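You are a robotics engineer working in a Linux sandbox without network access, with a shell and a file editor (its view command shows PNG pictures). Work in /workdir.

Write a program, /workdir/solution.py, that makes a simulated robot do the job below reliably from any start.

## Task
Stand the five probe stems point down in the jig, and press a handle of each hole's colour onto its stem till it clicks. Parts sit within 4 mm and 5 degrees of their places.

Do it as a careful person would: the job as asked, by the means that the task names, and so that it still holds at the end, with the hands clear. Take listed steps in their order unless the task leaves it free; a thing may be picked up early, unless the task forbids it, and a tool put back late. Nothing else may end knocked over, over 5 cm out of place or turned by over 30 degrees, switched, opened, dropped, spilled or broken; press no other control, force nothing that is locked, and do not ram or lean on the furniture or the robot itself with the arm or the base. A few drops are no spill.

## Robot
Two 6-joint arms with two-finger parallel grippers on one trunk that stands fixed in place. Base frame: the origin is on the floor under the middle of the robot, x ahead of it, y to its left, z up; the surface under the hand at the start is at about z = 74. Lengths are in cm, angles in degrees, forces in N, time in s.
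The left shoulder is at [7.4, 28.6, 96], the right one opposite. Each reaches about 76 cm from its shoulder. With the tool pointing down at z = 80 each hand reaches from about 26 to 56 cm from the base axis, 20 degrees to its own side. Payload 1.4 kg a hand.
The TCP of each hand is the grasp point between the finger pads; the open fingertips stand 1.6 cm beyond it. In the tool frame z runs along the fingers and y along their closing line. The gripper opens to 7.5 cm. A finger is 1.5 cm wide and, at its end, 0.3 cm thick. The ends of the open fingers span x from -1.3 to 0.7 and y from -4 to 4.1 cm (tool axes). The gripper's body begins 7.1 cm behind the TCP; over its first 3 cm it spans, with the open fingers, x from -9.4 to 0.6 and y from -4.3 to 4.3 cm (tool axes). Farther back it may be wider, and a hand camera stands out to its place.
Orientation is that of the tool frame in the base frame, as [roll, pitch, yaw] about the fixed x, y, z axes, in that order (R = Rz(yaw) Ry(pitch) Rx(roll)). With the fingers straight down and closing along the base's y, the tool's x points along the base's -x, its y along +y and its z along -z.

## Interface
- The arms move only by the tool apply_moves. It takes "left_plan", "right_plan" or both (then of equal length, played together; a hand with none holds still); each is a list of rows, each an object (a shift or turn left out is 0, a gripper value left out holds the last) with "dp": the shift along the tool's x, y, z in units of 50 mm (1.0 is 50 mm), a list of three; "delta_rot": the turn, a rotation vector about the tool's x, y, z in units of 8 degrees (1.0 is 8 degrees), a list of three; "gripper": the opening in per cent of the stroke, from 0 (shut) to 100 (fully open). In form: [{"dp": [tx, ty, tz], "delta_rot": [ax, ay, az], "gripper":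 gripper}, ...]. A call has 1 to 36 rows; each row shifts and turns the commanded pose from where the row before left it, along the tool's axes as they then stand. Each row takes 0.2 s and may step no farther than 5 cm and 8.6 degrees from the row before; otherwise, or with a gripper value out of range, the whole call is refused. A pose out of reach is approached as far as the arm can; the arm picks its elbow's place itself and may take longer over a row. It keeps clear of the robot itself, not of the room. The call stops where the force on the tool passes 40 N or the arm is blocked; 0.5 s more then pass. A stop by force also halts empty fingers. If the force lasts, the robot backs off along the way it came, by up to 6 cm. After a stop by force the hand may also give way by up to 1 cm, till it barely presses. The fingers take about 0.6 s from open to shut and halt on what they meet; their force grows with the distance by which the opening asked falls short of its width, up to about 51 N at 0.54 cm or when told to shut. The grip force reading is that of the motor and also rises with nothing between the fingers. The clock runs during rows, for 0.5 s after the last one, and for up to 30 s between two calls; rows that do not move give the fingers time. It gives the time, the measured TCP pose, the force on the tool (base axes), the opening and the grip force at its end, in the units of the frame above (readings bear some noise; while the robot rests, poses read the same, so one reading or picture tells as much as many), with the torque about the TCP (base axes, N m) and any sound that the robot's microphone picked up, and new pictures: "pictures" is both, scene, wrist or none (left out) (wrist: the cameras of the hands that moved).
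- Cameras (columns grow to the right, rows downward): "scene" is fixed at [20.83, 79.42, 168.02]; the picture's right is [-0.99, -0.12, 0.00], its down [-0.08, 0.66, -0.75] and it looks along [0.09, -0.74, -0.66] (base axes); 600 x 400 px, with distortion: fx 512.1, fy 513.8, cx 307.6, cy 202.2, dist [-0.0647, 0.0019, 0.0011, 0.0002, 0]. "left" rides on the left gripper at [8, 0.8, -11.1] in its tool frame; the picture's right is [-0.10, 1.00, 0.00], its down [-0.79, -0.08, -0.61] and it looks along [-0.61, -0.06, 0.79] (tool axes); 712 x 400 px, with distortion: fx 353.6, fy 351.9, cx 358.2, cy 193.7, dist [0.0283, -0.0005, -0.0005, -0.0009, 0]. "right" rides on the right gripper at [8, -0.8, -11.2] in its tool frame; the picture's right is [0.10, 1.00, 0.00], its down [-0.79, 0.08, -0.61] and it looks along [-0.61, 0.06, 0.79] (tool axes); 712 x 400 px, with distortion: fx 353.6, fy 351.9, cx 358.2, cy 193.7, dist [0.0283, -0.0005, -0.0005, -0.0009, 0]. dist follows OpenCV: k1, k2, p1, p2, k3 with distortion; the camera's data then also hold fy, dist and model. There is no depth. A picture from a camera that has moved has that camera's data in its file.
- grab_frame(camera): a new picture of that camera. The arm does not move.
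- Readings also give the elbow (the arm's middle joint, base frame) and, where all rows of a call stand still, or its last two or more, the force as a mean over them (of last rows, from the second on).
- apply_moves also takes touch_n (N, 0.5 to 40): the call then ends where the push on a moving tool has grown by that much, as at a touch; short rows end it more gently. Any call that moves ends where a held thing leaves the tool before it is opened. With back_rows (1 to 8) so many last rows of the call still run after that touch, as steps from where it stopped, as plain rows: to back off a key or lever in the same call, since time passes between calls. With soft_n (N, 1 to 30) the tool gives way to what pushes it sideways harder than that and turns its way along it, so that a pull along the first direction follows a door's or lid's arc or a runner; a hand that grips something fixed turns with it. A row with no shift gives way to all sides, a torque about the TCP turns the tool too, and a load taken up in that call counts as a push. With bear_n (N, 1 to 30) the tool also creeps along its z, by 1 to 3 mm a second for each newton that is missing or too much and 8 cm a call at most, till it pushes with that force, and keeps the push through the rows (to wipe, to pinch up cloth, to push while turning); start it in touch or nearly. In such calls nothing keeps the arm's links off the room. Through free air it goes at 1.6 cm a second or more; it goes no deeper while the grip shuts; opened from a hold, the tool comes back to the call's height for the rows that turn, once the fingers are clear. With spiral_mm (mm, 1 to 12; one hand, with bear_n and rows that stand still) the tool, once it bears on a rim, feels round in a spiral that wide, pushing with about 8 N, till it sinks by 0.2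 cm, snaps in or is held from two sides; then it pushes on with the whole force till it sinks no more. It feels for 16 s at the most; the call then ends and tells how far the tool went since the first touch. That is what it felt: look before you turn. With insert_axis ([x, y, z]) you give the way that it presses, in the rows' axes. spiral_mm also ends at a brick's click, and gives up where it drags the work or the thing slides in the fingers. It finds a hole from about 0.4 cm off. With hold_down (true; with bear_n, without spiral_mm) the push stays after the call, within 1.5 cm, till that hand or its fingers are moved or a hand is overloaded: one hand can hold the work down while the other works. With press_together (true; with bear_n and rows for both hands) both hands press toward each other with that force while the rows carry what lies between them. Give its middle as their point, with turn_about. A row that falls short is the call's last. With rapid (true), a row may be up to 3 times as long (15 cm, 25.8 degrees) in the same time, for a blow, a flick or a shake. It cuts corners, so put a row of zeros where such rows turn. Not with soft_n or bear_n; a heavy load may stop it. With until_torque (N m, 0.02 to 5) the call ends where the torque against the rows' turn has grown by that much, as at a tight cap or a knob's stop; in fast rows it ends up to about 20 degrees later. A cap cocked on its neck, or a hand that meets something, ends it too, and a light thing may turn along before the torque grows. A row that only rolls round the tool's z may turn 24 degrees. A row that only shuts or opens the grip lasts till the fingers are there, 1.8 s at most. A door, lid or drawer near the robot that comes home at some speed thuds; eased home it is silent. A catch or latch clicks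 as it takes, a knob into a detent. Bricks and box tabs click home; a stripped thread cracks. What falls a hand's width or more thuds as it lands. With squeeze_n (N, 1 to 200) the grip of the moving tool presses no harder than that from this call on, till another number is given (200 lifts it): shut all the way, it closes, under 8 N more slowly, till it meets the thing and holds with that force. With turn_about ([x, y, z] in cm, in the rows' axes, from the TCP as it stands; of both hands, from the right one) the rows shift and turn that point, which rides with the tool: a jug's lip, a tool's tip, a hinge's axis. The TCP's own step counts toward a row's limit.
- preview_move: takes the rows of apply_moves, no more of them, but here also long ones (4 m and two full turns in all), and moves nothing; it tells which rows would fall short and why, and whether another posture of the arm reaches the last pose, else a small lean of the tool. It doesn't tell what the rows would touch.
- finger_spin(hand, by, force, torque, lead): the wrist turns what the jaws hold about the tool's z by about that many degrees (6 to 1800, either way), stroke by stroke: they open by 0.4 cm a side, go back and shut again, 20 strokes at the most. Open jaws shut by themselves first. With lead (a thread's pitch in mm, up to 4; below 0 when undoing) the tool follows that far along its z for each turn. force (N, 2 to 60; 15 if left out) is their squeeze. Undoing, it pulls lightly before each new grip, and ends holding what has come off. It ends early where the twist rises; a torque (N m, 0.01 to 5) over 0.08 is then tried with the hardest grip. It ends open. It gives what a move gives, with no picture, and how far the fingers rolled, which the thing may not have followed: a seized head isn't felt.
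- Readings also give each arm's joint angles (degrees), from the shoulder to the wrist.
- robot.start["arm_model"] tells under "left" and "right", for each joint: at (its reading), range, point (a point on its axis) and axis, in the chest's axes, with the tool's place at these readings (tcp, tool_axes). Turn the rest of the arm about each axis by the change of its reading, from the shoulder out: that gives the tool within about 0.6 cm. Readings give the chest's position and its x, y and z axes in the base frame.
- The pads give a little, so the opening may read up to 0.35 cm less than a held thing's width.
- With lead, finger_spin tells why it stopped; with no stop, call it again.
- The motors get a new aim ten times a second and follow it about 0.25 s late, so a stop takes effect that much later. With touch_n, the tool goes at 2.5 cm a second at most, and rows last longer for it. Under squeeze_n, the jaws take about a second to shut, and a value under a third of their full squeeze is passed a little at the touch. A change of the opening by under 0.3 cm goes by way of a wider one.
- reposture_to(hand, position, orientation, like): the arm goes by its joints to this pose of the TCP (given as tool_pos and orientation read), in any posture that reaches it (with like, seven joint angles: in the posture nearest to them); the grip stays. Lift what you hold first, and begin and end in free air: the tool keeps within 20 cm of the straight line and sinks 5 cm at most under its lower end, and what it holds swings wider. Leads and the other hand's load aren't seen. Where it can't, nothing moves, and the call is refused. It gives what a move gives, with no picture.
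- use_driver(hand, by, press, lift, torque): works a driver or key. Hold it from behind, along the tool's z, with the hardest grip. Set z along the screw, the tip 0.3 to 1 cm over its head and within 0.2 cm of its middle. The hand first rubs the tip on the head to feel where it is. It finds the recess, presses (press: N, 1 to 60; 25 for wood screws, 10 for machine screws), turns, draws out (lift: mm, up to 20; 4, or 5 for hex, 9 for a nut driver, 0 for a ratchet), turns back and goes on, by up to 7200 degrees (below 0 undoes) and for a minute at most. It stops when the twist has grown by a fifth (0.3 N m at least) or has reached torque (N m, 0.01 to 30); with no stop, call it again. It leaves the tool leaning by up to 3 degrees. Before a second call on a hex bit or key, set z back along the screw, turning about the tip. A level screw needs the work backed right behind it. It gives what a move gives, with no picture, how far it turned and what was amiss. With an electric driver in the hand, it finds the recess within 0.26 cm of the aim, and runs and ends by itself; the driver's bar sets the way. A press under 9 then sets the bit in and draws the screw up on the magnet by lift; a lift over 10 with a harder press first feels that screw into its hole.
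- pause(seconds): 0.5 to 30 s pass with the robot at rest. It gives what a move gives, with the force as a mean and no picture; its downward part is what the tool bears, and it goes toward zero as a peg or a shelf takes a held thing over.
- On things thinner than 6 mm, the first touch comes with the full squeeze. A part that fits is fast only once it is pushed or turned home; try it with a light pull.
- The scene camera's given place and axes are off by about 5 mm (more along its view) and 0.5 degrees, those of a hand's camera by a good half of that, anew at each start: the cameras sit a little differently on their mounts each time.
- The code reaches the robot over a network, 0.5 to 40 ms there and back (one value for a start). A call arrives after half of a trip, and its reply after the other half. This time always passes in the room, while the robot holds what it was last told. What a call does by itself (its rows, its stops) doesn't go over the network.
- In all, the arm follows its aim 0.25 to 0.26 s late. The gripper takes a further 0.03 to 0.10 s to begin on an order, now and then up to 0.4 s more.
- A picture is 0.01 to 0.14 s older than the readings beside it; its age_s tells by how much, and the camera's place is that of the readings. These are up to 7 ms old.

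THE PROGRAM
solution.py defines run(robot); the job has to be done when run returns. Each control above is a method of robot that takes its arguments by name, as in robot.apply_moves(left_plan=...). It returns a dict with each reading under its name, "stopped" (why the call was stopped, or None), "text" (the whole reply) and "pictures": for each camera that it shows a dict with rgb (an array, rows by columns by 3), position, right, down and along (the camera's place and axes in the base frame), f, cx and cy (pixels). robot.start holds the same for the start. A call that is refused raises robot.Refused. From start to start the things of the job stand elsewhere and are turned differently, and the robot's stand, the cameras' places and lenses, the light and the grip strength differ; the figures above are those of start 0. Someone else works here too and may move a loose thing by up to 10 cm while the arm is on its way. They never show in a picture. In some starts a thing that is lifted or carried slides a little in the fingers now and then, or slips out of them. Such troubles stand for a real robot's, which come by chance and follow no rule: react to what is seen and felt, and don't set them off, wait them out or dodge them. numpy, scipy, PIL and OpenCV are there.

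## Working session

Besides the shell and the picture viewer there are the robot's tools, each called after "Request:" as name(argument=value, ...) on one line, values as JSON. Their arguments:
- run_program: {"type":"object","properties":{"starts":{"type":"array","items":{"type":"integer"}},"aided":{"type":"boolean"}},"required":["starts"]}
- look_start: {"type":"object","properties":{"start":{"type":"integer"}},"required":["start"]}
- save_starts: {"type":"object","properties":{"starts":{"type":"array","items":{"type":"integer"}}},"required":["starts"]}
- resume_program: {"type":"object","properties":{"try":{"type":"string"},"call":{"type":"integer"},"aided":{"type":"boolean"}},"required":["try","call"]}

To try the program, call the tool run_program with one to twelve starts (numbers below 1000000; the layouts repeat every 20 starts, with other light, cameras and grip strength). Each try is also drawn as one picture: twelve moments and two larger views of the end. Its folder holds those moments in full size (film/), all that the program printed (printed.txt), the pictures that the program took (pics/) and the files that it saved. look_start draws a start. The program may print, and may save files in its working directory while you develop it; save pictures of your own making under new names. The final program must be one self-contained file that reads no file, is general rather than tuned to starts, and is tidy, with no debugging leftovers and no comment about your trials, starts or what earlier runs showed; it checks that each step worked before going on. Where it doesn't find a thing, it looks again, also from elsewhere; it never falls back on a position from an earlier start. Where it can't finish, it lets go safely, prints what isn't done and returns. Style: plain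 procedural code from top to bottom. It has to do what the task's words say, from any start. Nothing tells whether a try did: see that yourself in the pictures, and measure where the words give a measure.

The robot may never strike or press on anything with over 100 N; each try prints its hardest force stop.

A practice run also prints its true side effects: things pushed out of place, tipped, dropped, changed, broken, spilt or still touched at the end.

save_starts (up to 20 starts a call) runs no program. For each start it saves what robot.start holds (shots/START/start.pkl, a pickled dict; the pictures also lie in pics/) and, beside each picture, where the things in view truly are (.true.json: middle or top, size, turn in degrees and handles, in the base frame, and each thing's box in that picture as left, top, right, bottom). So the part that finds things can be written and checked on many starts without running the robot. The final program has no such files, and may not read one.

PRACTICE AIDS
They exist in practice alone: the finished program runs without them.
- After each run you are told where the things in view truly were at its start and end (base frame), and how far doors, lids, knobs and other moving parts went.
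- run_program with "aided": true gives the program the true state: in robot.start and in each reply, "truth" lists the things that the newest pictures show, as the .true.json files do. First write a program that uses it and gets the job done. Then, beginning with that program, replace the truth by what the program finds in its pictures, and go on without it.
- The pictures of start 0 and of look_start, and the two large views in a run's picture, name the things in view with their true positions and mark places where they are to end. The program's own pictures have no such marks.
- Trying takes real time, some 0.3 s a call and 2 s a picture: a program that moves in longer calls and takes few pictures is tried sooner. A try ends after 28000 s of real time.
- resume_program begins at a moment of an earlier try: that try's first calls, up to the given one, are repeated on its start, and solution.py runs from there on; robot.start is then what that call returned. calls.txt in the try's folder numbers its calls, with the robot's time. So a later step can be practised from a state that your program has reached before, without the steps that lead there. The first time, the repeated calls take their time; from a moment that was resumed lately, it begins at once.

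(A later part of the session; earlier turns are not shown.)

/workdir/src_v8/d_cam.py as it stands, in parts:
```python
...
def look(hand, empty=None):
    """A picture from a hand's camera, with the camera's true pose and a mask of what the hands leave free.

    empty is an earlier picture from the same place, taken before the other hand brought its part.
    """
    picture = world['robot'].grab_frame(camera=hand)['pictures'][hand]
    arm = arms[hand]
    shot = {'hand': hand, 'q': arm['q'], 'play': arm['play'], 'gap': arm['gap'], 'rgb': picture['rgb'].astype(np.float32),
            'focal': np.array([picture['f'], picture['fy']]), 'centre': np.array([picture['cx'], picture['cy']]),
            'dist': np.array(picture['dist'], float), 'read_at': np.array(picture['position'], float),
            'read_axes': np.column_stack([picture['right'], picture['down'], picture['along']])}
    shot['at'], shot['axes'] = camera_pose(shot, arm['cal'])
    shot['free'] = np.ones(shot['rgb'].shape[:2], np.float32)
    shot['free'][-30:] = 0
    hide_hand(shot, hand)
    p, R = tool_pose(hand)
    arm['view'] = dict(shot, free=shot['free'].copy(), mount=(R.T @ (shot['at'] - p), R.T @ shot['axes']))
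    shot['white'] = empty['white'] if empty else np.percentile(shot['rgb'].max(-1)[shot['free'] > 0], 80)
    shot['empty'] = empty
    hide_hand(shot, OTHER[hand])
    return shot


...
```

Request:
run_program(starts=[1012,2353,5194,7735,10416,23157,48838,90079,31422,271823,161805,14149])

```text
start 1012: the program ran to its end; ended at 772 s after 488 calls; force stops 0; side effects: none; picture: runs/037_start1012/film.png
truly, at the start (base frame, cm): probe stem middle [25.1, -14.8, 76.6], turned 102.0 degrees; probe stem middle [28.7, -14.3, 76.6], turned 102.0 degrees; probe stem middle [32.3, -13.7, 76.6], turned 102.0 degrees; probe stem middle [35.7, -12.6, 76.6], turned 102.0 degrees; probe stem middle [39.3, -12.1, 76.6], turned 102.0 degrees; red handle middle [35.8, 6.3, 75.7], turned 63.0 degrees; yellow handle middle [29.0, 8.9, 75.7], turned 63.0 degrees; green handle middle [39.1, 5.1, 75.7], turned 63.0 degrees; blue handle middle [25.7, 10.1, 75.7], turned 63.0 degrees; black handle middle [32.4, 7.6, 75.7], turned 63.0 degrees; stem rest middle [32.2, -13.5, 75.4], turned -78.0 degrees; handle board middle [32.4, 7.6, 74.5], turned -111.0 degrees; blue hose plug middle [33.8, 19.9, 74.7], turned 90.0 degrees; yellow hose plug middle [29.5, 23.9, 74.7], turned 90.0 degrees; green hose plug middle [38.1, 23.9, 74.7], turned 90.0 degrees; leaflet middle [72.0, -13.7, 87.3], turned -74.0 degrees
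truly, at the end (base frame, cm): probe stem middle [47.9, -5.1, 84.9], turned -164.0 degrees; probe stem middle [47.9, -14.7, 84.9], turned -157.0 degrees; probe stem middle [48.0, -9.7, 84.9], turned -164.0 degrees; probe stem middle [48.0, -0.1, 84.9], turned -160.0 degrees; probe stem middle [48.1, 4.6, 84.9], turned -165.0 degrees; red handle middle [48.3, 4.5, 95.7], turned 159.0 degrees; yellow handle middle [48.0, 0.0, 95.7], turned 172.0 degrees; green handle middle [47.8, -5.3, 95.7], turned 160.0 degrees; blue handle middle [48.0, -9.5, 95.7], turned 175.0 degrees; black handle middle [47.7, -14.7, 95.7], turned 159.0 degrees; red hose plug middle [25.2, 19.9, 74.7], turned 90.0 degrees; stem rest middle [32.1, -13.6, 75.4], turned -78.0 degrees; handle board middle [33.0, 7.1, 74.5], turned -109.0 degrees
All five probes stand in the jig, and each handle has clicked.

start 2353: the program ran to its end; ended at 771 s after 485 calls; force stops 0; side effects: none; picture: runs/037_start2353/film.png
truly, at the start (base frame, cm): probe stem middle [31.1, -11.6, 76.6], turned 86.0 degrees; probe stem middle [34.6, -12.1, 76.6], turned 86.0 degrees; probe stem middle [38.2, -12.6, 76.6], turned 86.0 degrees; probe stem middle [41.8, -12.5, 76.6], turned 86.0 degrees; probe stem middle [45.4, -12.9, 76.6], turned 86.0 degrees; red handle middle [40.7, 10.7, 75.7], turned 70.0 degrees; yellow handle middle [33.7, 12.4, 75.7], turned 70.0 degrees; green handle middle [44.2, 9.9, 75.7], turned 70.0 degrees; blue handle middle [30.2, 13.3, 75.7], turned 70.0 degrees; black handle middle [37.2, 11.6, 75.7], turned 70.0 degrees; stem rest middle [38.2, -12.4, 75.4], turned -94.0 degrees; handle board middle [37.2, 11.6, 74.5], turned -104.0 degrees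; red hose plug middle [30.2, 24.9, 74.7], turned 90.0 degrees; blue hose plug middle [38.8, 24.9, 74.7], turned 90.0 degrees; yellow hose plug middle [34.5, 28.9, 74.7], turned 90.0 degrees; green hose plug middle [43.1, 28.9, 74.7], turned 90.0 degrees
truly, at the end (base frame, cm): probe stem middle [53.0, -9.7, 84.9], turned -162.0 degrees; probe stem middle [52.9, -4.8, 84.9], turned -166.0 degrees; probe stem middle [53.0, -0.1, 84.9], turned -166.0 degrees; probe stem middle [52.9, 4.6, 84.9], turned -162.0 degrees; probe stem middle [53.1, 9.5, 84.9], turned -157.0 degrees; red handle middle [53.2, 9.4, 95.7], turned 158.0 degrees; yellow handle middle [52.8, 4.5, 95.7], turned 172.0 degrees; green handle middle [53.0, -0.3, 95.7], turned 162.0 degrees; blue handle middle [52.7, -4.8, 95.7], turned -180.0 degrees; black handle middle [53.0, -9.9, 95.7], turned 156.0 degrees; red hose plug middle [30.2, 24.9, 74.7], turned 90.0 degrees; yellow hose plug middle [34.5, 28.9, 74.7], turned 90.0 degrees; blue hose plug middle [38.8, 24.9, 74.7], turned 90.0 degrees; green hose plug middle [43.1, 28.9, 74.7], turned 90.0 degrees; stem rest middle [38.3, -12.4, 75.4], turned -95.0 degrees; handle board middle [37.8, 11.2, 74.5], turned -101.0 degrees
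All five probes stand in the jig, and each handle has clicked.

start 5194: the program ran to its end; ended at 819 s after 498 calls; force stops 0; side effects: none; picture: runs/037_start5194/film.png
truly, at the start (base frame, cm): probe stem middle [27.3, -20.6, 76.6], turned 119.0 degrees; probe stem middle [30.6, -19.0, 76.6], turned 119.0 degrees; probe stem middle [33.8, -17.4, 76.6], turned 119.0 degrees; probe stem middle [36.7, -15.3, 76.6], turned 119.0 degrees; probe stem middle [40.0, -13.7, 76.6], turned 119.0 degrees; red handle middle [35.4, 10.1, 75.7], turned 85.0 degrees; yellow handle middle [28.2, 9.9, 75.7], turned 85.0 degrees; green handle middle [39.0, 10.1, 75.7], turned 85.0 degrees; blue handle middle [24.6, 9.8, 75.7], turned 85.0 degrees; black handle middle [31.8, 10.0, 75.7], turned 85.0 degrees; stem rest middle [33.7, -17.2, 75.4], turned -61.0 degrees; handle board middle [31.8, 10.0, 74.5], turned -89.0 degrees; red hose plug middle [25.2, 24.9, 74.7], turned 90.0 degrees; blue hose plug middle [33.8, 24.9, 74.7], turned 90.0 degrees; yellow hose plug middle [29.5, 28.9, 74.7], turned 90.0 degrees; green hose plug middle [38.1, 28.9, 74.7], turned 90.0 degrees
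truly, at the end (base frame, cm): probe stem middle [48.1, 0.1, 84.9], turned -167.0 degrees; probe stem middle [47.9, -9.6, 84.9], turned -159.0 degrees; probe stem middle [47.9, 9.7, 84.9], turned -166.0 degrees; probe stem middle [47.9, 4.8, 84.9], turned -164.0 degrees; probe stem middle [47.9, -4.8, 84.9], turned -166.0 degrees; red handle middle [47.7, 9.8, 95.7], turned -153.0 degrees; yellow handle middle [47.7, 4.9, 95.7], turned -174.0 degrees; green handle middle [48.1, 0.2, 95.7], turned 158.0 degrees; blue handle middle [47.7, -4.7, 95.7], turned -165.0 degrees; black handle middle [47.7, -9.5, 95.7], turned -159.0 degrees; blue hose plug middle [33.8, 24.9, 74.7], turned 90.0 degrees; stem rest middle [33.2, -17.5, 75.4], turned -61.0 degrees; handle board middle [31.9, 9.0, 74.5], turned -88.0 degrees
At the red hole: the left hand is held up.
All five probes stand in the jig, and each handle has clicked.

start 7735: the program ran to its end; ended at 2004 s after 1231 calls; force stops 0; side effects: none; picture: runs/037_start7735/film.png
truly, at the start (base frame, cm): probe stem middle [24.7, -18.3, 76.6], turned 89.0 degrees; probe stem middle [28.3, -18.5, 76.6], turned 89.0 degrees; probe stem middle [31.9, -18.8, 76.6], turned 89.0 degrees; probe stem middle [35.5, -18.5, 76.6], turned 89.0 degrees; probe stem middle [39.1, -18.8, 76.6], turned 89.0 degrees; red handle middle [36.3, 9.3, 75.7], turned 116.0 degrees; yellow handle middle [30.3, 5.4, 75.7], turned 116.0 degrees; green handle middle [39.4, 11.2, 75.7], turned 116.0 degrees; blue handle middle [27.2, 3.5, 75.7], turned 116.0 degrees; black handle middle [33.3, 7.3, 75.7], turned 116.0 degrees; stem rest middle [31.9, -18.6, 75.4], turned -91.0 degrees; handle board middle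 [33.3, 7.3, 74.5], turned -58.0 degrees; red hose plug middle [25.2, 19.9, 74.7], turned 90.0 degrees; blue hose plug middle [33.8, 19.9, 74.7], turned 90.0 degrees; yellow hose plug middle [29.5, 23.9, 74.7], turned 90.0 degrees; green hose plug middle [38.1, 23.9, 74.7], turned 90.0 degrees
truly, at the end (base frame, cm): probe stem middle [47.9, -9.9, 84.9], turned -167.0 degrees; probe stem middle [48.0, -14.8, 84.9], turned -149.0 degrees; probe stem middle [47.9, -5.1, 84.9], turned -169.0 degrees; probe stem middle [47.9, 4.5, 84.9], turned -169.0 degrees; probe stem middle [47.9, -0.2, 84.9], turned -161.0 degrees; red handle middle [47.8, 4.4, 95.7], turned -155.0 degrees; yellow handle middle [47.7, -0.2, 95.7], turned -165.0 degrees; green handle middle [47.7, -5.1, 95.7], turned -147.0 degrees; blue handle middle [47.7, -9.9, 95.7], turned -160.0 degrees; black handle middle [52.6, -6.9, 74.9], turned 179.0 degrees; yellow hose plug middle [29.5, 23.9, 74.7], turned 90.0 degrees; red hose plug middle [25.2, 19.9, 74.7], turned 90.0 degrees; stem rest middle [31.2, -18.6, 75.4], turned -92.0 degrees; blue hose plug middle [33.8, 19.9, 74.7], turned 90.0 degrees; green hose plug middle [38.1, 23.9, 74.7], turned 90.0 degrees; handle board middle [33.2, 7.7, 74.5], turned -55.0 degrees
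At the black hole: the black handle does not find its seat.
At the black hole: the black handle does not find its seat.
At the black hole: no hand reaches the black handle as it lies.
At the black hole: no hand reaches the black handle as it lies.
Not done: the black hole lacks its handle.

start 10416: the program ran to its end; ended at 777 s after 497 calls; force stops 0; side effects: none; picture: runs/037_start10416/film.png
truly, at the start (base frame, cm): probe stem middle [31.2, -12.2, 76.6], turned 90.0 degrees; probe stem middle [34.8, -12.4, 76.6], turned 90.0 degrees; probe stem middle [38.4, -12.6, 76.6], turned 90.0 degrees; probe stem middle [42.0, -12.2, 76.6], turned 90.0 degrees; probe stem middle [45.6, -12.4, 76.6], turned 90.0 degrees; red handle middle [42.0, 5.5, 75.7], turned 68.0 degrees; yellow handle middle [35.1, 7.5, 75.7], turned 68.0 degrees; green handle middle [45.5, 4.5, 75.7], turned 68.0 degrees; blue handle middle [31.6, 8.5, 75.7], turned 68.0 degrees; black handle middle [38.5, 6.5, 75.7], turned 68.0 degrees; stem rest middle [38.4, -12.4, 75.4], turned -90.0 degrees; yellow hose plug middle [34.5, 23.9, 74.7], turned 90.0 degrees; red hose plug middle [30.2, 19.9, 74.7], turned 90.0 degrees; green hose plug middle [43.1, 23.9, 74.7], turned 90.0 degrees; blue hose plug middle [38.8, 19.9, 74.7], turned 90.0 degrees; handle board middle [38.5, 6.5, 74.5], turned -106.0 degrees
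truly, at the end (base frame, cm): probe stem middle [52.9, -9.9, 84.9], turned -165.0 degrees; probe stem middle [53.0, -14.7, 84.9], turned -159.0 degrees; probe stem middle [52.9, -5.1, 84.9], turned -165.0 degrees; probe stem middle [53.0, 4.5, 84.9], turned -164.0 degrees; probe stem middle [52.9, -0.3, 84.9], turned -158.0 degrees; red handle middle [53.0, 4.3, 95.7], turned 159.0 degrees; yellow handle middle [52.7, -0.4, 95.7], turned -179.0 degrees; green handle middle [52.7, -5.2, 95.7], turned 176.0 degrees; blue handle middle [52.7, -10.1, 95.7], turned 171.0 degrees; black handle middle [53.0, -14.9, 95.7], turned 164.0 degrees; red hose plug middle [30.2, 19.9, 74.7], turned 90.0 degrees; yellow hose plug middle [34.5, 23.9, 74.7], turned 90.0 degrees; blue hose plug middle [38.8, 19.9, 74.7], turned 90.0 degrees; green hose plug middle [43.1, 23.9, 74.7], turned 90.0 degrees; stem rest middle [38.3, -12.4, 75.4], turned -90.0 degrees; handle board middle [38.6, 6.2, 74.5], turned -104.0 degrees
All five probes stand in the jig, and each handle has clicked.

start 23157: the program ran to its end; ended at 781 s after 478 calls; force stops 0; side effects: none; picture: runs/037_start23157/film.png
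truly, at the start (base frame, cm): probe stem middle [33.3, -33.1, 76.6], turned 112.0 degrees; probe stem middle [36.7, -31.9, 76.6], turned 112.0 degrees; probe stem middle [40.1, -30.8, 76.6], turned 112.0 degrees; probe stem middle [43.3, -29.1, 76.6], turned 112.0 degrees; probe stem middle [46.7, -27.9, 76.6], turned 112.0 degrees; red handle middle [42.2, -1.7, 75.7], turned 80.0 degrees; yellow handle middle [35.0, -1.2, 75.7], turned 80.0 degrees; green handle middle [45.8, -2.0, 75.7], turned 80.0 degrees; blue handle middle [31.4, -1.0, 75.7], turned 80.0 degrees; black handle middle [38.6, -1.5, 75.7], turned 80.0 degrees; stem rest middle [40.0, -30.6, 75.4], turned -68.0 degrees; yellow hose plug middle [34.5, 13.9, 74.7], turned 90.0 degrees; green hose plug middle [43.1, 13.9, 74.7], turned 90.0 degrees; red hose plug middle [30.2, 9.9, 74.7], turned 90.0 degrees; blue hose plug middle [38.8, 9.9, 74.7], turned 90.0 degrees; handle board middle [38.6, -1.5, 74.5], turned -94.0 degrees
truly, at the end (base frame, cm): probe stem middle [52.9, -19.9, 84.9], turned -169.0 degrees; probe stem middle [52.9, -24.6, 84.9], turned -153.0 degrees; probe stem middle [53.0, -5.5, 84.9], turned -167.0 degrees; probe stem middle [53.1, -15.1, 84.9], turned -175.0 degrees; probe stem middle [52.9, -10.3, 84.9], turned -155.0 degrees; red handle middle [53.1, -5.5, 95.7], turned -149.0 degrees; yellow handle middle [52.7, -10.4, 95.7], turned -173.0 degrees; green handle middle [53.1, -15.1, 95.7], turned -158.0 degrees; blue handle middle [52.7, -20.0, 95.7], turned -173.0 degrees; black handle middle [52.7, -24.7, 95.7], turned -153.0 degrees; stem rest middle [39.7, -30.7, 75.4], turned -68.0 degrees; yellow hose plug middle [34.5, 13.9, 74.7], turned 90.0 degrees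; red hose plug middle [30.2, 9.9, 74.7], turned 90.0 degrees; blue hose plug middle [38.8, 9.9, 74.7], turned 90.0 degrees; green hose plug middle [43.1, 13.9, 74.7], turned 90.0 degrees; handle board middle [39.0, -1.4, 74.5], turned -93.0 degrees
All five probes stand in the jig, and each handle has clicked.

start 48838: the program ran to its end; ended at 762 s after 475 calls; force stops 0; side effects: none; picture: runs/037_start48838/film.png
truly, at the start (base frame, cm): probe stem middle [32.7, -6.9, 76.6], turned 90.0 degrees; probe stem middle [36.3, -7.1, 76.6], turned 90.0 degrees; probe stem middle [39.9, -7.3, 76.6], turned 90.0 degrees; probe stem middle [43.5, -6.9, 76.6], turned 90.0 degrees; probe stem middle [47.1, -7.1, 76.6], turned 90.0 degrees; red handle middle [42.0, 14.3, 75.7], turned 98.0 degrees; yellow handle middle [35.0, 12.6, 75.7], turned 98.0 degrees; green handle middle [45.5, 15.2, 75.7], turned 98.0 degrees; blue handle middle [31.5, 11.7, 75.7], turned 98.0 degrees; black handle middle [38.5, 13.5, 75.7], turned 98.0 degrees; stem rest middle [39.9, -7.1, 75.4], turned -90.0 degrees; yellow hose plug middle [34.5, 33.9, 74.7], turned 90.0 degrees; red hose plug middle [30.2, 29.9, 74.7], turned 90.0 degrees; blue hose plug middle [38.8, 29.9, 74.7], turned 90.0 degrees; green hose plug middle [43.1, 33.9, 74.7], turned 90.0 degrees; handle board middle [38.5, 13.5, 74.5], turned -76.0 degrees
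truly, at the end (base frame, cm): probe stem middle [52.9, 0.1, 84.9], turned -170.0 degrees; probe stem middle [52.9, -4.6, 84.9], turned -155.0 degrees; probe stem middle [52.9, 14.7, 84.9], turned -162.0 degrees; probe stem middle [52.9, 9.7, 84.9], turned -158.0 degrees; probe stem middle [52.9, 5.1, 84.9], turned -147.0 degrees; red handle middle [52.8, 14.8, 95.7], turned -124.0 degrees; yellow handle middle [52.8, 9.6, 95.7], turned -172.0 degrees; green handle middle [52.8, 5.2, 95.7], turned 165.0 degrees; blue handle middle [52.8, -0.1, 95.7], turned -170.0 degrees; black handle middle [52.6, -4.6, 95.7], turned -147.0 degrees; red hose plug middle [30.2, 29.9, 74.7], turned 90.0 degrees; yellow hose plug middle [34.5, 33.9, 74.7], turned 90.0 degrees; blue hose plug middle [38.8, 29.9, 74.7], turned 90.0 degrees; green hose plug middle [43.1, 33.9, 74.7], turned 90.0 degrees; handle board middle [37.8, 12.9, 74.5], turned -74.0 degrees; stem rest middle [40.0, -7.2, 75.4], turned -91.0 degrees
All five probes stand in the jig, and each handle has clicked.

start 90079: the program ran to its end; ended at 866 s after 553 calls; force stops 0; side effects: none; picture: runs/037_start90079/film.png
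truly, at the start (base frame, cm): probe stem middle [32.3, -31.4, 76.6], turned 104.0 degrees; probe stem middle [35.8, -30.8, 76.6], turned 104.0 degrees; probe stem middle [39.4, -30.1, 76.6], turned 104.0 degrees; probe stem middle [42.8, -28.9, 76.6], turned 104.0 degrees; probe stem middle [46.3, -28.2, 76.6], turned 104.0 degrees; red handle middle [41.0, -3.9, 75.7], turned 90.0 degrees; yellow handle middle [33.8, -4.7, 75.7], turned 90.0 degrees; green handle middle [44.6, -3.5, 75.7], turned 90.0 degrees; blue handle middle [30.3, -5.1, 75.7], turned 90.0 degrees; black handle middle [37.4, -4.3, 75.7], turned 90.0 degrees; stem rest middle [39.3, -29.9, 75.4], turned -76.0 degrees; yellow hose plug middle [34.5, 14.0, 74.7], turned 90.0 degrees; green hose plug middle [43.1, 14.0, 74.7], turned 90.0 degrees; red hose plug middle [30.2, 10.0, 74.7], turned 90.0 degrees; blue hose plug middle [38.8, 10.0, 74.7], turned 90.0 degrees; handle board middle [37.4, -4.3, 74.5], turned -83.0 degrees
truly, at the end (base frame, cm): probe stem middle [52.9, -24.6, 84.9], turned -154.0 degrees; probe stem middle [53.0, -19.7, 84.9], turned -169.0 degrees; probe stem middle [53.1, -5.3, 84.9], turned -162.0 degrees; probe stem middle [52.9, -15.0, 84.9], turned -169.0 degrees; probe stem middle [52.9, -10.3, 84.9], turned -164.0 degrees; red handle middle [53.2, -5.1, 95.7], turned -158.0 degrees; yellow handle middle [52.9, -10.4, 95.7], turned -176.0 degrees; green handle middle [52.7, -15.0, 95.7], turned -162.0 degrees; blue handle middle [52.9, -19.6, 95.7], turned -177.0 degrees; black handle middle [52.7, -24.6, 95.7], turned -156.0 degrees; stem rest middle [38.9, -30.0, 75.4], turned -76.0 degrees; yellow hose plug middle [34.5, 14.0, 74.7], turned 90.0 degrees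; red hose plug middle [30.2, 10.0, 74.7], turned 90.0 degrees; blue hose plug middle [38.8, 10.0, 74.7], turned 90.0 degrees; green hose plug middle [43.1, 14.0, 74.7], turned 90.0 degrees; handle board middle [37.5, -4.4, 74.5], turned -81.0 degrees
All five probes stand in the jig, and each handle has clicked.

start 31422: the program ran to its end; ended at 776 s after 469 calls; force stops 0; side effects: none; picture: runs/037_start31422/film.png
truly, at the start (base frame, cm): probe stem middle [28.9, -20.0, 76.6], turned 92.0 degrees; probe stem middle [32.5, -20.1, 76.6], turned 92.0 degrees; probe stem middle [36.1, -20.2, 76.6], turned 92.0 degrees; probe stem middle [39.7, -19.7, 76.6], turned 92.0 degrees; probe stem middle [43.3, -19.8, 76.6], turned 92.0 degrees; red handle middle [40.9, -2.1, 75.7], turned 80.0 degrees; yellow handle middle [33.7, -1.6, 75.7], turned 80.0 degrees; green handle middle [44.5, -2.4, 75.7], turned 80.0 degrees; blue handle middle [30.1, -1.4, 75.7], turned 80.0 degrees; black handle middle [37.3, -1.9, 75.7], turned 80.0 degrees; stem rest middle [36.1, -20.0, 75.4], turned -88.0 degrees; handle board middle [37.3, -1.9, 74.5], turned -94.0 degrees; red hose plug middle [30.2, 19.9, 74.7], turned 90.0 degrees; blue hose plug middle [38.8, 19.9, 74.7], turned 90.0 degrees; yellow hose plug middle [34.5, 23.9, 74.7], turned 90.0 degrees; green hose plug middle [43.1, 23.9, 74.7], turned 90.0 degrees
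truly, at the end (base frame, cm): probe stem middle [53.0, -0.3, 84.9], turned -168.0 degrees; probe stem middle [53.0, -14.5, 84.9], turned -157.0 degrees; probe stem middle [52.9, -9.7, 84.9], turned -170.0 degrees; probe stem middle [53.0, -5.0, 84.9], turned -166.0 degrees; probe stem middle [52.9, 4.5, 84.9], turned -157.0 degrees; red handle middle [52.7, 4.4, 95.7], turned -153.0 degrees; yellow handle middle [53.1, -0.5, 95.7], turned -179.0 degrees; green handle middle [53.0, -4.9, 95.7], turned -138.0 degrees; blue handle middle [52.7, -9.6, 95.7], turned -178.0 degrees; black handle middle [53.0, -14.4, 95.7], turned -160.0 degrees; red hose plug middle [30.2, 19.9, 74.7], turned 90.0 degrees; yellow hose plug middle [34.5, 23.9, 74.7], turned 90.0 degrees; stem rest middle [35.9, -20.0, 75.4], turned -89.0 degrees; blue hose plug middle [38.8, 19.9, 74.7], turned 90.0 degrees; green hose plug middle [43.1, 23.9, 74.7], turned 90.0 degrees; handle board middle [37.3, -2.0, 74.5], turned -91.0 degrees
All five probes stand in the jig, and each handle has clicked.

start 271823: the program ran to its end; ended at 766 s after 476 calls; force stops 0; side effects: none; picture: runs/037_start271823/film.png
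truly, at the start (base frame, cm): probe stem middle [30.2, -19.1, 76.6], turned 99.0 degrees; probe stem middle [33.8, -18.7, 76.6], turned 99.0 degrees; probe stem middle [37.4, -18.3, 76.6], turned 99.0 degrees; probe stem middle [40.9, -17.4, 76.6], turned 99.0 degrees; probe stem middle [44.5, -17.0, 76.6], turned 99.0 degrees; red handle middle [40.3, 3.6, 75.7], turned 91.0 degrees; yellow handle middle [33.1, 2.6, 75.7], turned 91.0 degrees; green handle middle [43.8, 4.1, 75.7], turned 91.0 degrees; blue handle middle [29.6, 2.1, 75.7], turned 91.0 degrees; black handle middle [36.7, 3.1, 75.7], turned 91.0 degrees; stem rest middle [37.4, -18.1, 75.4], turned -81.0 degrees; handle board middle [36.7, 3.1, 74.5], turned -82.0 degrees; red hose plug middle [30.2, 14.9, 74.7], turned 90.0 degrees; blue hose plug middle [38.8, 14.9, 74.7], turned 90.0 degrees; yellow hose plug middle [34.5, 18.9, 74.7], turned 90.0 degrees; green hose plug middle [43.1, 18.9, 74.7], turned 90.0 degrees
truly, at the end (base frame, cm): probe stem middle [52.9, -14.9, 84.9], turned -168.0 degrees; probe stem middle [52.9, -19.7, 84.9], turned -160.0 degrees; probe stem middle [52.9, -10.1, 84.9], turned -165.0 degrees; probe stem middle [53.1, -5.2, 84.9], turned -165.0 degrees; probe stem middle [52.9, -0.4, 84.9], turned -157.0 degrees; red handle middle [52.7, -0.3, 95.7], turned -147.0 degrees; yellow handle middle [53.3, -5.2, 95.7], turned -175.0 degrees; green handle middle [52.7, -10.1, 95.7], turned -148.0 degrees; blue handle middle [52.8, -15.1, 95.7], turned -172.0 degrees; black handle middle [52.7, -19.8, 95.7], turned -166.0 degrees; yellow hose plug middle [34.5, 18.9, 74.7], turned 90.0 degrees; red hose plug middle [30.2, 14.9, 74.7], turned 90.0 degrees; stem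 rest middle [37.8, -18.1, 75.4], turned -82.0 degrees; blue hose plug middle [38.8, 14.9, 74.7], turned 90.0 degrees; green hose plug middle [43.1, 18.9, 74.7], turned 90.0 degrees; handle board middle [36.8, 3.2, 74.5], turned -80.0 degrees
All five probes stand in the jig, and each handle has clicked.

start 161805: the program ran to its end; ended at 787 s after 494 calls; force stops 0; side effects: none; picture: runs/037_start161805/film.png
truly, at the start (base frame, cm): probe stem middle [25.8, -10.9, 76.6], turned 86.0 degrees; probe stem middle [29.4, -11.3, 76.6], turned 86.0 degrees; probe stem middle [33.0, -11.7, 76.6], turned 86.0 degrees; probe stem middle [36.6, -11.6, 76.6], turned 86.0 degrees; probe stem middle [40.2, -12.0, 76.6], turned 86.0 degrees; red handle middle [36.8, 7.8, 75.7], turned 78.0 degrees; yellow handle middle [29.6, 8.6, 75.7], turned 78.0 degrees; green handle middle [40.4, 7.5, 75.7], turned 78.0 degrees; blue handle middle [26.0, 9.0, 75.7], turned 78.0 degrees; black handle middle [33.2, 8.2, 75.7], turned 78.0 degrees; stem rest middle [33.0, -11.5, 75.4], turned -94.0 degrees; handle board middle [33.2, 8.2, 74.5], turned -96.0 degrees; blue hose plug middle [33.8, 24.9, 74.7], turned 90.0 degrees; red hose plug middle [25.2, 24.9, 74.7], turned 90.0 degrees; yellow hose plug middle [29.5, 28.9, 74.7], turned 90.0 degrees; green hose plug middle [38.1, 28.9, 74.7], turned 90.0 degrees
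truly, at the end (base frame, cm): probe stem middle [47.9, -4.8, 84.9], turned -169.0 degrees; probe stem middle [48.0, -9.5, 84.9], turned -157.0 degrees; probe stem middle [47.9, 0.1, 84.9], turned -163.0 degrees; probe stem middle [47.9, 9.6, 84.9], turned -169.0 degrees; probe stem middle [47.9, 4.7, 84.9], turned -157.0 degrees; red handle middle [47.7, 9.6, 95.7], turned 161.0 degrees; yellow handle middle [47.7, 4.7, 95.7], turned -175.0 degrees; green handle middle [47.9, 0.2, 95.7], turned -145.0 degrees; blue handle middle [47.7, -4.8, 95.7], turned 179.0 degrees; black handle middle [48.0, -9.4, 95.7], turned -158.0 degrees; stem rest middle [32.9, -11.5, 75.4], turned -94.0 degrees; handle board middle [33.0, 8.0, 74.5], turned -95.0 degrees
All five probes stand in the jig, and each handle has clicked.

start 14149: the program ran to its end; ended at 771 s after 479 calls; force stops 0; side effects: none; picture: runs/037_start14149/film.png
truly, at the start (base frame, cm): probe stem middle [30.8, -15.2, 76.6], turned 95.0 degrees; probe stem middle [34.4, -15.1, 76.6], turned 95.0 degrees; probe stem middle [38.0, -15.0, 76.6], turned 95.0 degrees; probe stem middle [41.6, -14.3, 76.6], turned 95.0 degrees; probe stem middle [45.2, -14.2, 76.6], turned 95.0 degrees; red handle middle [42.0, 5.8, 75.7], turned 65.0 degrees; yellow handle middle [35.2, 8.2, 75.7], turned 65.0 degrees; green handle middle [45.4, 4.6, 75.7], turned 65.0 degrees; blue handle middle [31.8, 9.3, 75.7], turned 65.0 degrees; black handle middle [38.6, 7.0, 75.7], turned 65.0 degrees; handle board middle [38.6, 7.0, 74.5], turned -109.0 degrees; red hose plug middle [30.2, 19.9, 74.7], turned 90.0 degrees; blue hose plug middle [38.8, 19.9, 74.7], turned 90.0 degrees; yellow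 hose plug middle [34.5, 23.9, 74.7], turned 90.0 degrees; stem rest middle [38.0, -14.8, 75.4], turned -85.0 degrees; green hose plug middle [43.1, 23.9, 74.7], turned 90.0 degrees
truly, at the end (base frame, cm): probe stem middle [52.9, -14.6, 84.9], turned -154.0 degrees; probe stem middle [52.9, -9.7, 84.9], turned -178.0 degrees; probe stem middle [52.9, -5.1, 84.9], turned -174.0 degrees; probe stem middle [53.0, -0.4, 84.9], turned -162.0 degrees; probe stem middle [52.9, 4.7, 84.9], turned -161.0 degrees; red handle middle [52.8, 4.8, 95.7], turned 163.0 degrees; yellow handle middle [53.0, -0.5, 95.7], turned 178.0 degrees; green handle middle [52.7, -5.2, 95.7], turned 160.0 degrees; blue handle middle [52.8, -9.7, 95.7], turned 173.0 degrees; black handle middle [52.7, -14.7, 95.7], turned 160.0 degrees; red hose plug middle [30.2, 19.9, 74.7], turned 90.0 degrees; yellow hose plug middle [34.5, 23.9, 74.7], turned 90.0 degrees; blue hose plug middle [38.8, 19.9, 74.7], turned 90.0 degrees; green hose plug middle [43.1, 23.9, 74.7], turned 90.0 degrees; stem rest middle [37.9, -14.8, 75.4], turned -85.0 degrees; handle board middle [38.5, 6.8, 74.5], turned -106.0 degrees
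All five probes stand in the jig, and each handle has clicked.
```

View /workdir/runs/037_start7735/film.png

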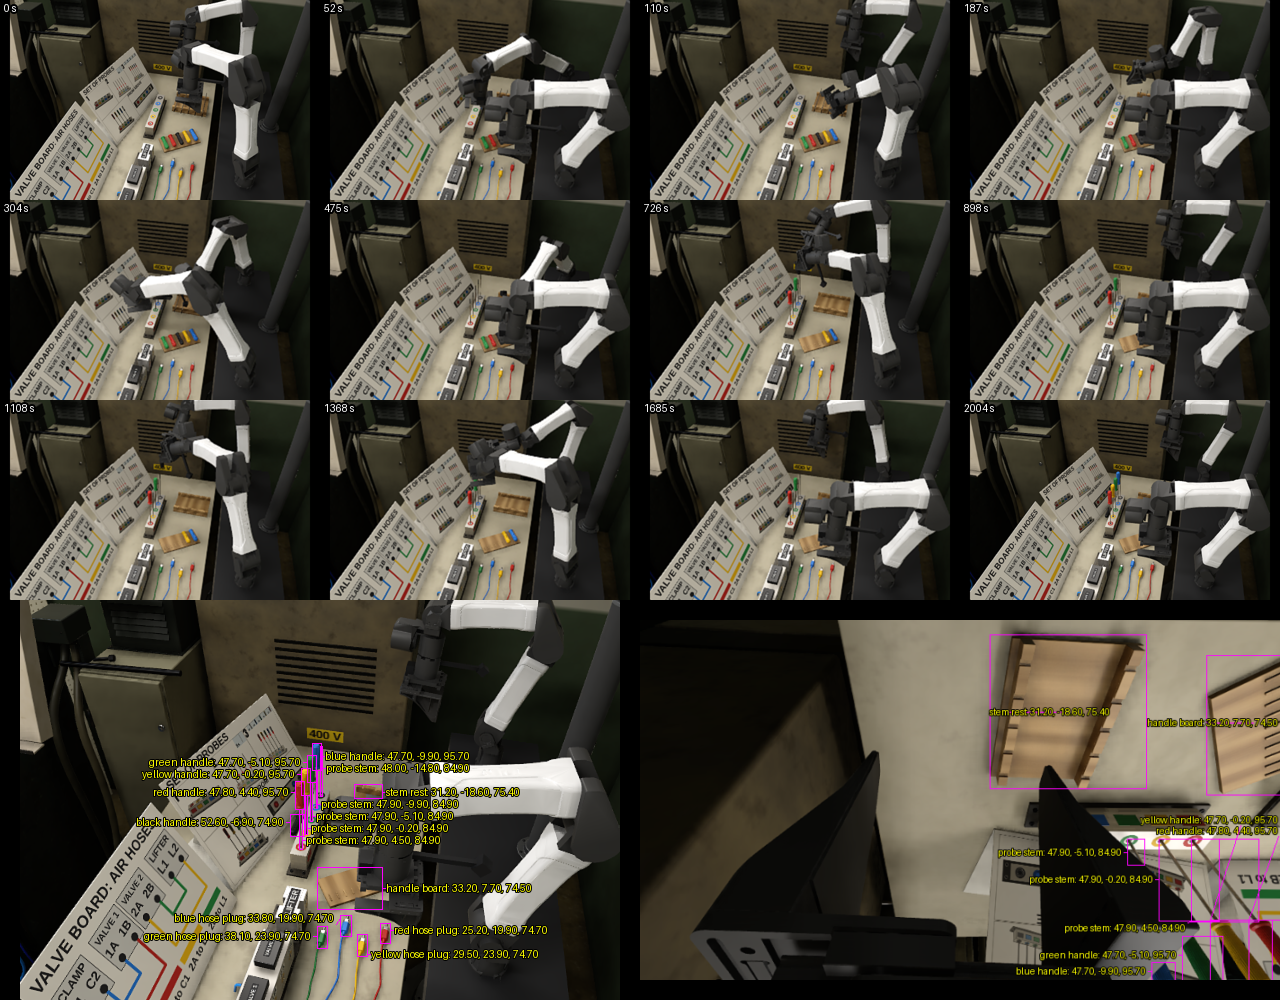

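```bash
cd /workdir; cat dev/sheet.py; ls runs/037_start7735; ls runs/037_start7735/pics | grep png | wc -l; head -3 runs/037_start7735/calls.txt; grep -n "grab_frame" runs/037_start7735/calls.txt | awk '{printf "%d:%s ", NR, $0; if (NR%4==0) print ""}' | sed 's/grab_frame//g' | cut -c1-200 | sed -n 14,50p
```

```text
import sys,glob,cv2,numpy as np
run,cols,scale=sys.argv[1],int(sys.argv[2]),float(sys.argv[3]); ims=[]
for k in sys.argv[4:]:
    f=glob.glob('/workdir/runs/%s/pics/%03d_*.png'%(run,int(k)))[0]
    im=cv2.resize(cv2.imread(f),None,fx=scale,fy=scale,interpolation=cv2.INTER_AREA)
    cv2.putText(im,f.split('/')[-1][:-4],(4,16),0,0.55,(0,255,255),1); ims.append(im)
while len(ims)%cols: ims.append(0*ims[0])
cv2.imwrite('/workdir/v/a.png',np.vstack([np.hstack(ims[i:i+cols]) for i in range(0,len(ims),cols)]))
calls.txt
film
film.png
pics
printed.txt
solution.py
323
1 2.4 s apply_moves
2 4.7 s apply_moves
3 6.6 s apply_moves
53:187:187 324.1 s  54:189:189 325.5 s  55:192:192 335.1 s  56:198:198 343.0 s  
57:202:202 354.0 s  58:206:206 358.7 s  59:210:210 363.1 s  60:223:223 378.7 s  
61:227:227 389.3 s  62:229:229 390.9 s  63:232:232 399.8 s  64:238:238 407.9 s  
65:242:242 418.7 s  66:246:246 423.2 s  67:250:250 427.7 s  68:263:263 442.9 s  
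69:266:266 451.3 s  70:268:268 458.9 s  71:272:272 474.9 s  72:274:274 476.5 s  
73:278:278 482.2 s  74:284:284 489.2 s  75:288:288 500.4 s  76:292:292 504.6 s  
77:296:296 508.4 s  78:297:297 508.6 s  79:298:298 508.7 s  80:311:311 524.0 s  
81:315:315 534.3 s  82:317:317 535.9 s  83:320:320 540.9 s  84:326:326 548.1 s  
85:330:330 559.1 s  86:334:334 563.3 s  87:338:338 567.8 s  88:339:339 568.0 s  
89:340:340 568.1 s  90:353:353 583.8 s  91:357:357 596.4 s  92:359:359 598.0 s  
93:362:362 602.5 s  94:368:368 609.7 s  95:373:373 620.5 s  96:377:377 625.1 s  
97:381:381 628.7 s  98:382:382 628.9 s  99:383:383 629.0 s  100:394:394 643.2 s  
101:398:398 647.5 s  102:399:399 647.8 s  103:400:400 647.8 s  104:411:411 661.9 s  
105:415:415 665.9 s  106:416:416 666.2 s  107:417:417 666.2 s  108:428:428 681.8 s  
109:432:432 686.9 s  110:433:433 687.1 s  111:434:434 687.1 s  112:446:446 708.1 s  
113:450:450 712.8 s  114:454:454 717.6 s  115:455:455 718.0 s  116:456:456 718.0 s  
117:467:467 732.7 s  118:471:471 736.5 s  119:472:472 736.8 s  120:473:473 736.9 s  
121:484:484 751.3 s  122:488:488 755.9 s  123:489:489 756.1 s  124:490:490 756.2 s  
125:500:500 769.1 s  126:504:504 773.4 s  127:505:505 773.7 s  128:506:506 773.8 s  
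129:518:518 795.6 s  130:522:522 800.5 s  131:528:528 814.3 s  132:532:532 819.1 s  
133:536:536 825.2 s  134:537:537 825.4 s  135:538:538 825.4 s  136:557:557 863.8 s  
137:561:561 874.4 s  138:564:564 883.7 s  139:567:567 890.1 s  140:569:569 891.7 s  
141:575:575 906.5 s  142:581:581 914.0 s  143:586:586 924.8 s  144:590:590 929.5 s  
145:594:594 934.5 s  146:595:595 934.8 s  147:596:596 934.8 s  148:607:607 948.1 s  
149:611:611 952.4 s  150:612:612 952.6 s  151:613:613 952.6 s  152:625:625 968.4 s  
153:629:629 972.6 s  154:633:633 977.9 s  155:634:634 978.1 s  156:635:635 978.2 s  
157:648:648 996.0 s  158:652:652 1001.2 s  159:653:653 1001.5 s  160:654:654 1001.6 s  
161:669:669 1027.3 s  162:673:673 1032.0 s  163:677:677 1035.4 s  164:678:678 1035.7 s  
165:679:679 1035.7 s  166:689:689 1049.6 s  167:693:693 1053.0 s  168:694:694 1053.2 s  
169:695:695 1053.3 s  170:705:705 1066.6 s  171:709:709 1070.3 s  172:710:710 1070.5 s  
173:711:711 1070.6 s  174:720:720 1082.3 s  175:724:724 1086.1 s  176:725:725 1086.4 s  
177:726:726 1086.5 s  178:737:737 1106.2 s  179:741:741 1111.2 s  180:745:745 1116.4 s  
181:746:746 1116.6 s  182:747:747 1116.7 s  183:767:767 1155.4 s  184:771:771 1165.8 s  
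185:774:774 1175.2 s  186:779:779 1187.4 s  187:788:788 1206.1 s  188:792:792 1216.5 s  
189:795:795 1226.0 s  190:798:798 1232.9 s  191:800:800 1234.4 s  192:803:803 1239.8 s  
193:809:809 1246.8 s  194:813:813 1259.0 s  195:817:817 1263.5 s  196:821:821 1267.4 s  
197:822:822 1267.7 s  198:823:823 1267.7 s  199:834:834 1281.5 s  200:838:838 1285.0 s  
```

```bash
cd /workdir && ls runs/037_start7735/pics | grep png | sed -n '90,112p' | tr '\n' ' '; python3 dev/sheet.py 037_start7735 3 0.7 91 92 93 94 95 96 97 98 99 100 101 102
```

```text
1168_left.png 1172_right.png 1174_right.png 1177_right.png 1183_right.png 1188_left.png 1192_left.png 1196_left.png 1197_left.png 1198_right.png 1210_left.png 1215_right.png 1218_left.png 1220_left.png 1223_right.png 1226_left.png 1229_right.png 1232_left.png 1235_left.png 1237_left.png 1239_left.png 1241_left.png 1243_left.png Traceback (most recent call last):
  File "/workdir/dev/sheet.py", line 4, in <module>
    f=glob.glob('/workdir/runs/%s/pics/%03d_*.png'%(run,int(k)))[0]
      ~~~~~~~~~~~~~~~~~~~~~~~~~~~~~~~~~~~~~~~~~~~~~~~~~~~~~~~~~~^^^
IndexError: list index out of range
```

View /workdir/v/a.png

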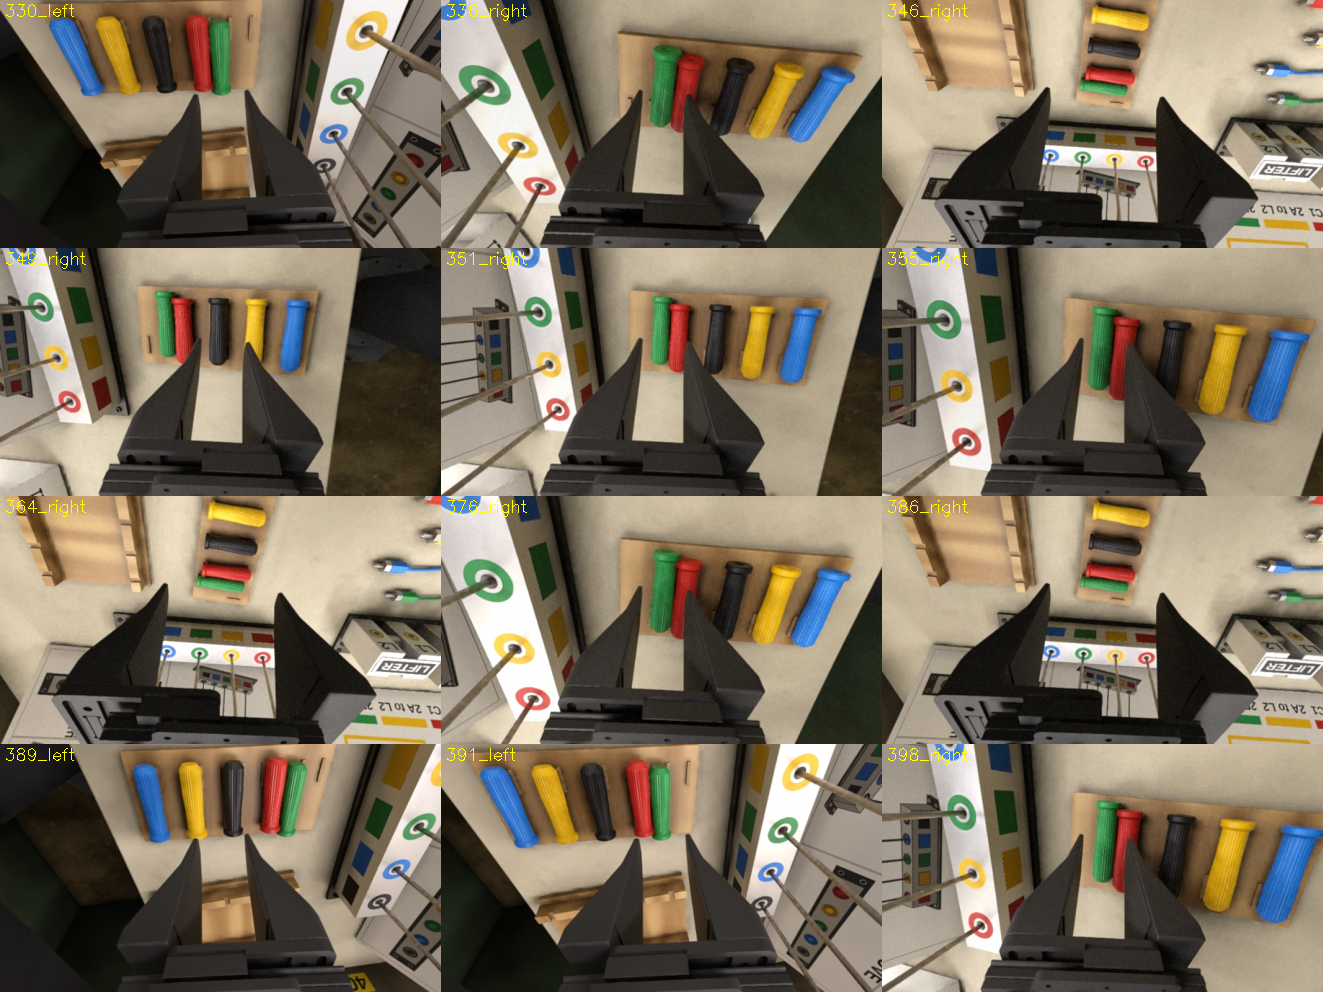

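```bash
cd /workdir && python3 dev/sheet.py 037_start7735 3 0.62 357 359 362 368 373 377 381 382 383 394 398 400
```

```text
Traceback (most recent call last):
  File "/workdir/dev/sheet.py", line 4, in <module>
    f=glob.glob('/workdir/runs/%s/pics/%03d_*.png'%(run,int(k)))[0]
      ~~~~~~~~~~~~~~~~~~~~~~~~~~~~~~~~~~~~~~~~~~~~~~~~~~~~~~~~~~^^^
IndexError: list index out of range
```

View /workdir/v/a.png

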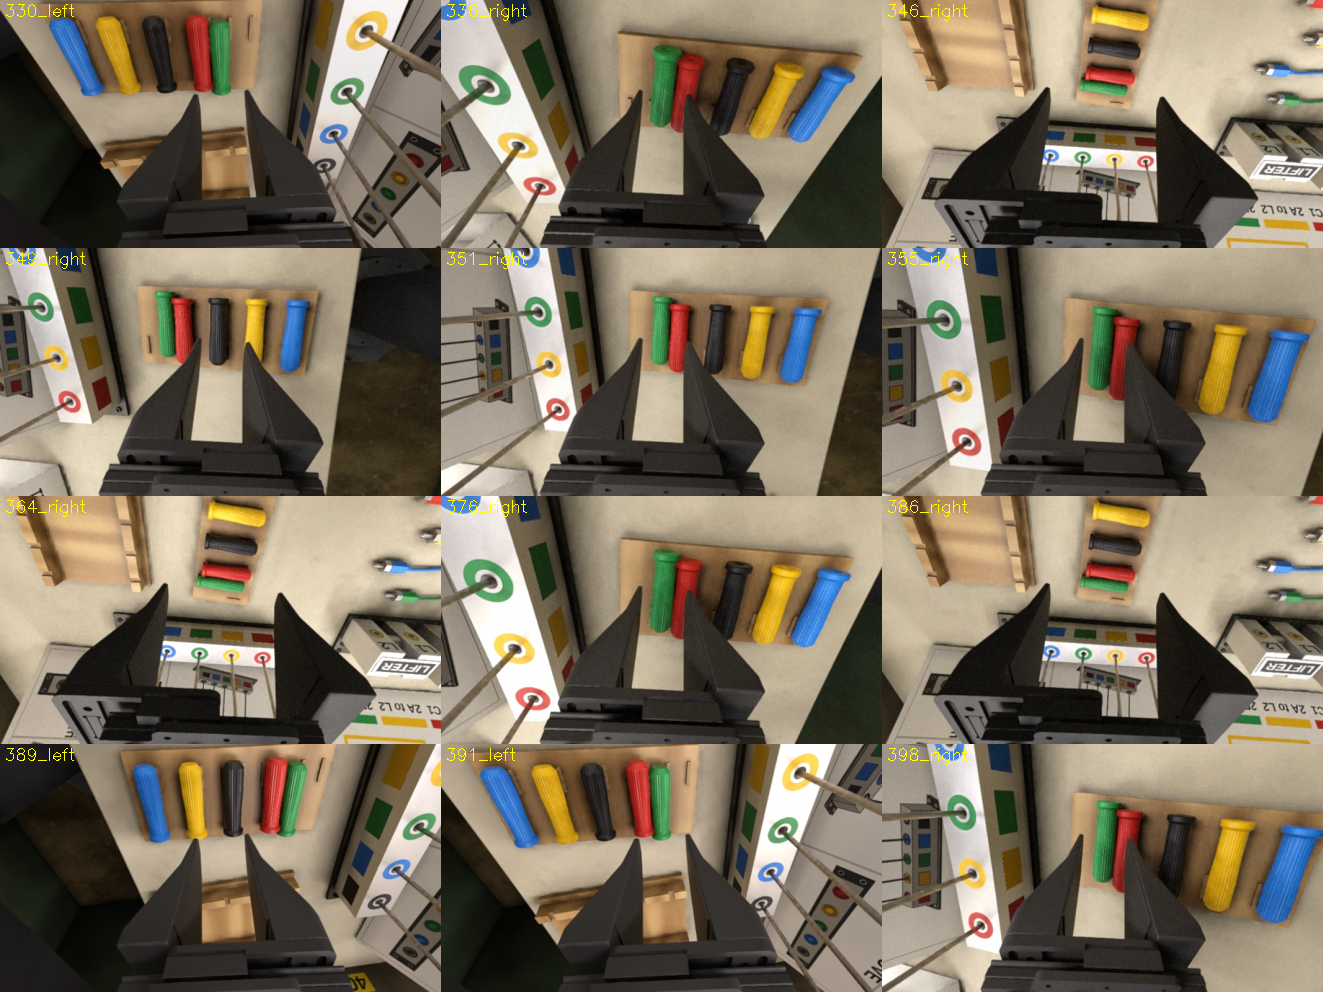

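```bash
cd /workdir && ls runs/037_start7735/pics | grep png | sort -n | sed -n '88,215p' | sed 's/.png//; s/_left/L/; s/_right/R/' | tr '\n' ' '
```

```text
373L 377L 381L 382L 383R 396L 401L 403L 406L 412L 418R 422R 426R 427R 428L 439R 443R 444R 445L 457R 461R 462R 463L 474R 478R 479R 480L 493R 497R 501R 502R 503L 515R 519R 520R 521L 532R 536R 537R 538L 549R 553R 554R 555L 567R 571R 578R 582R 586R 587R 588L 608R 612L 615R 618R 620R 627L 633L 638R 642R 646R 647R 648L 660R 664R 665R 666L 678R 682R 686R 687R 688L 701R 706R 707R 708L 723R 727R 731R 732R 733L 743R 748R 749R 750L 760R 764R 765R 766L 775R 779R 780R 781L 792R 797R 801R 802R 803L 823R 827L 831R 836L 845R 849L 852R 856R 858R 861R 867R 871L 875L 879L 880L 881R 892L 896L 897L 898R 910L 914L 915L 916R 927L 931L 932L 933R 946L 950L 
```

```bash
cd /workdir && python3 dev/sheet.py 037_start7735 3 0.62 401 403 406 412 418 422 426 427 428 439 443 445
```

```text
(no output)
```

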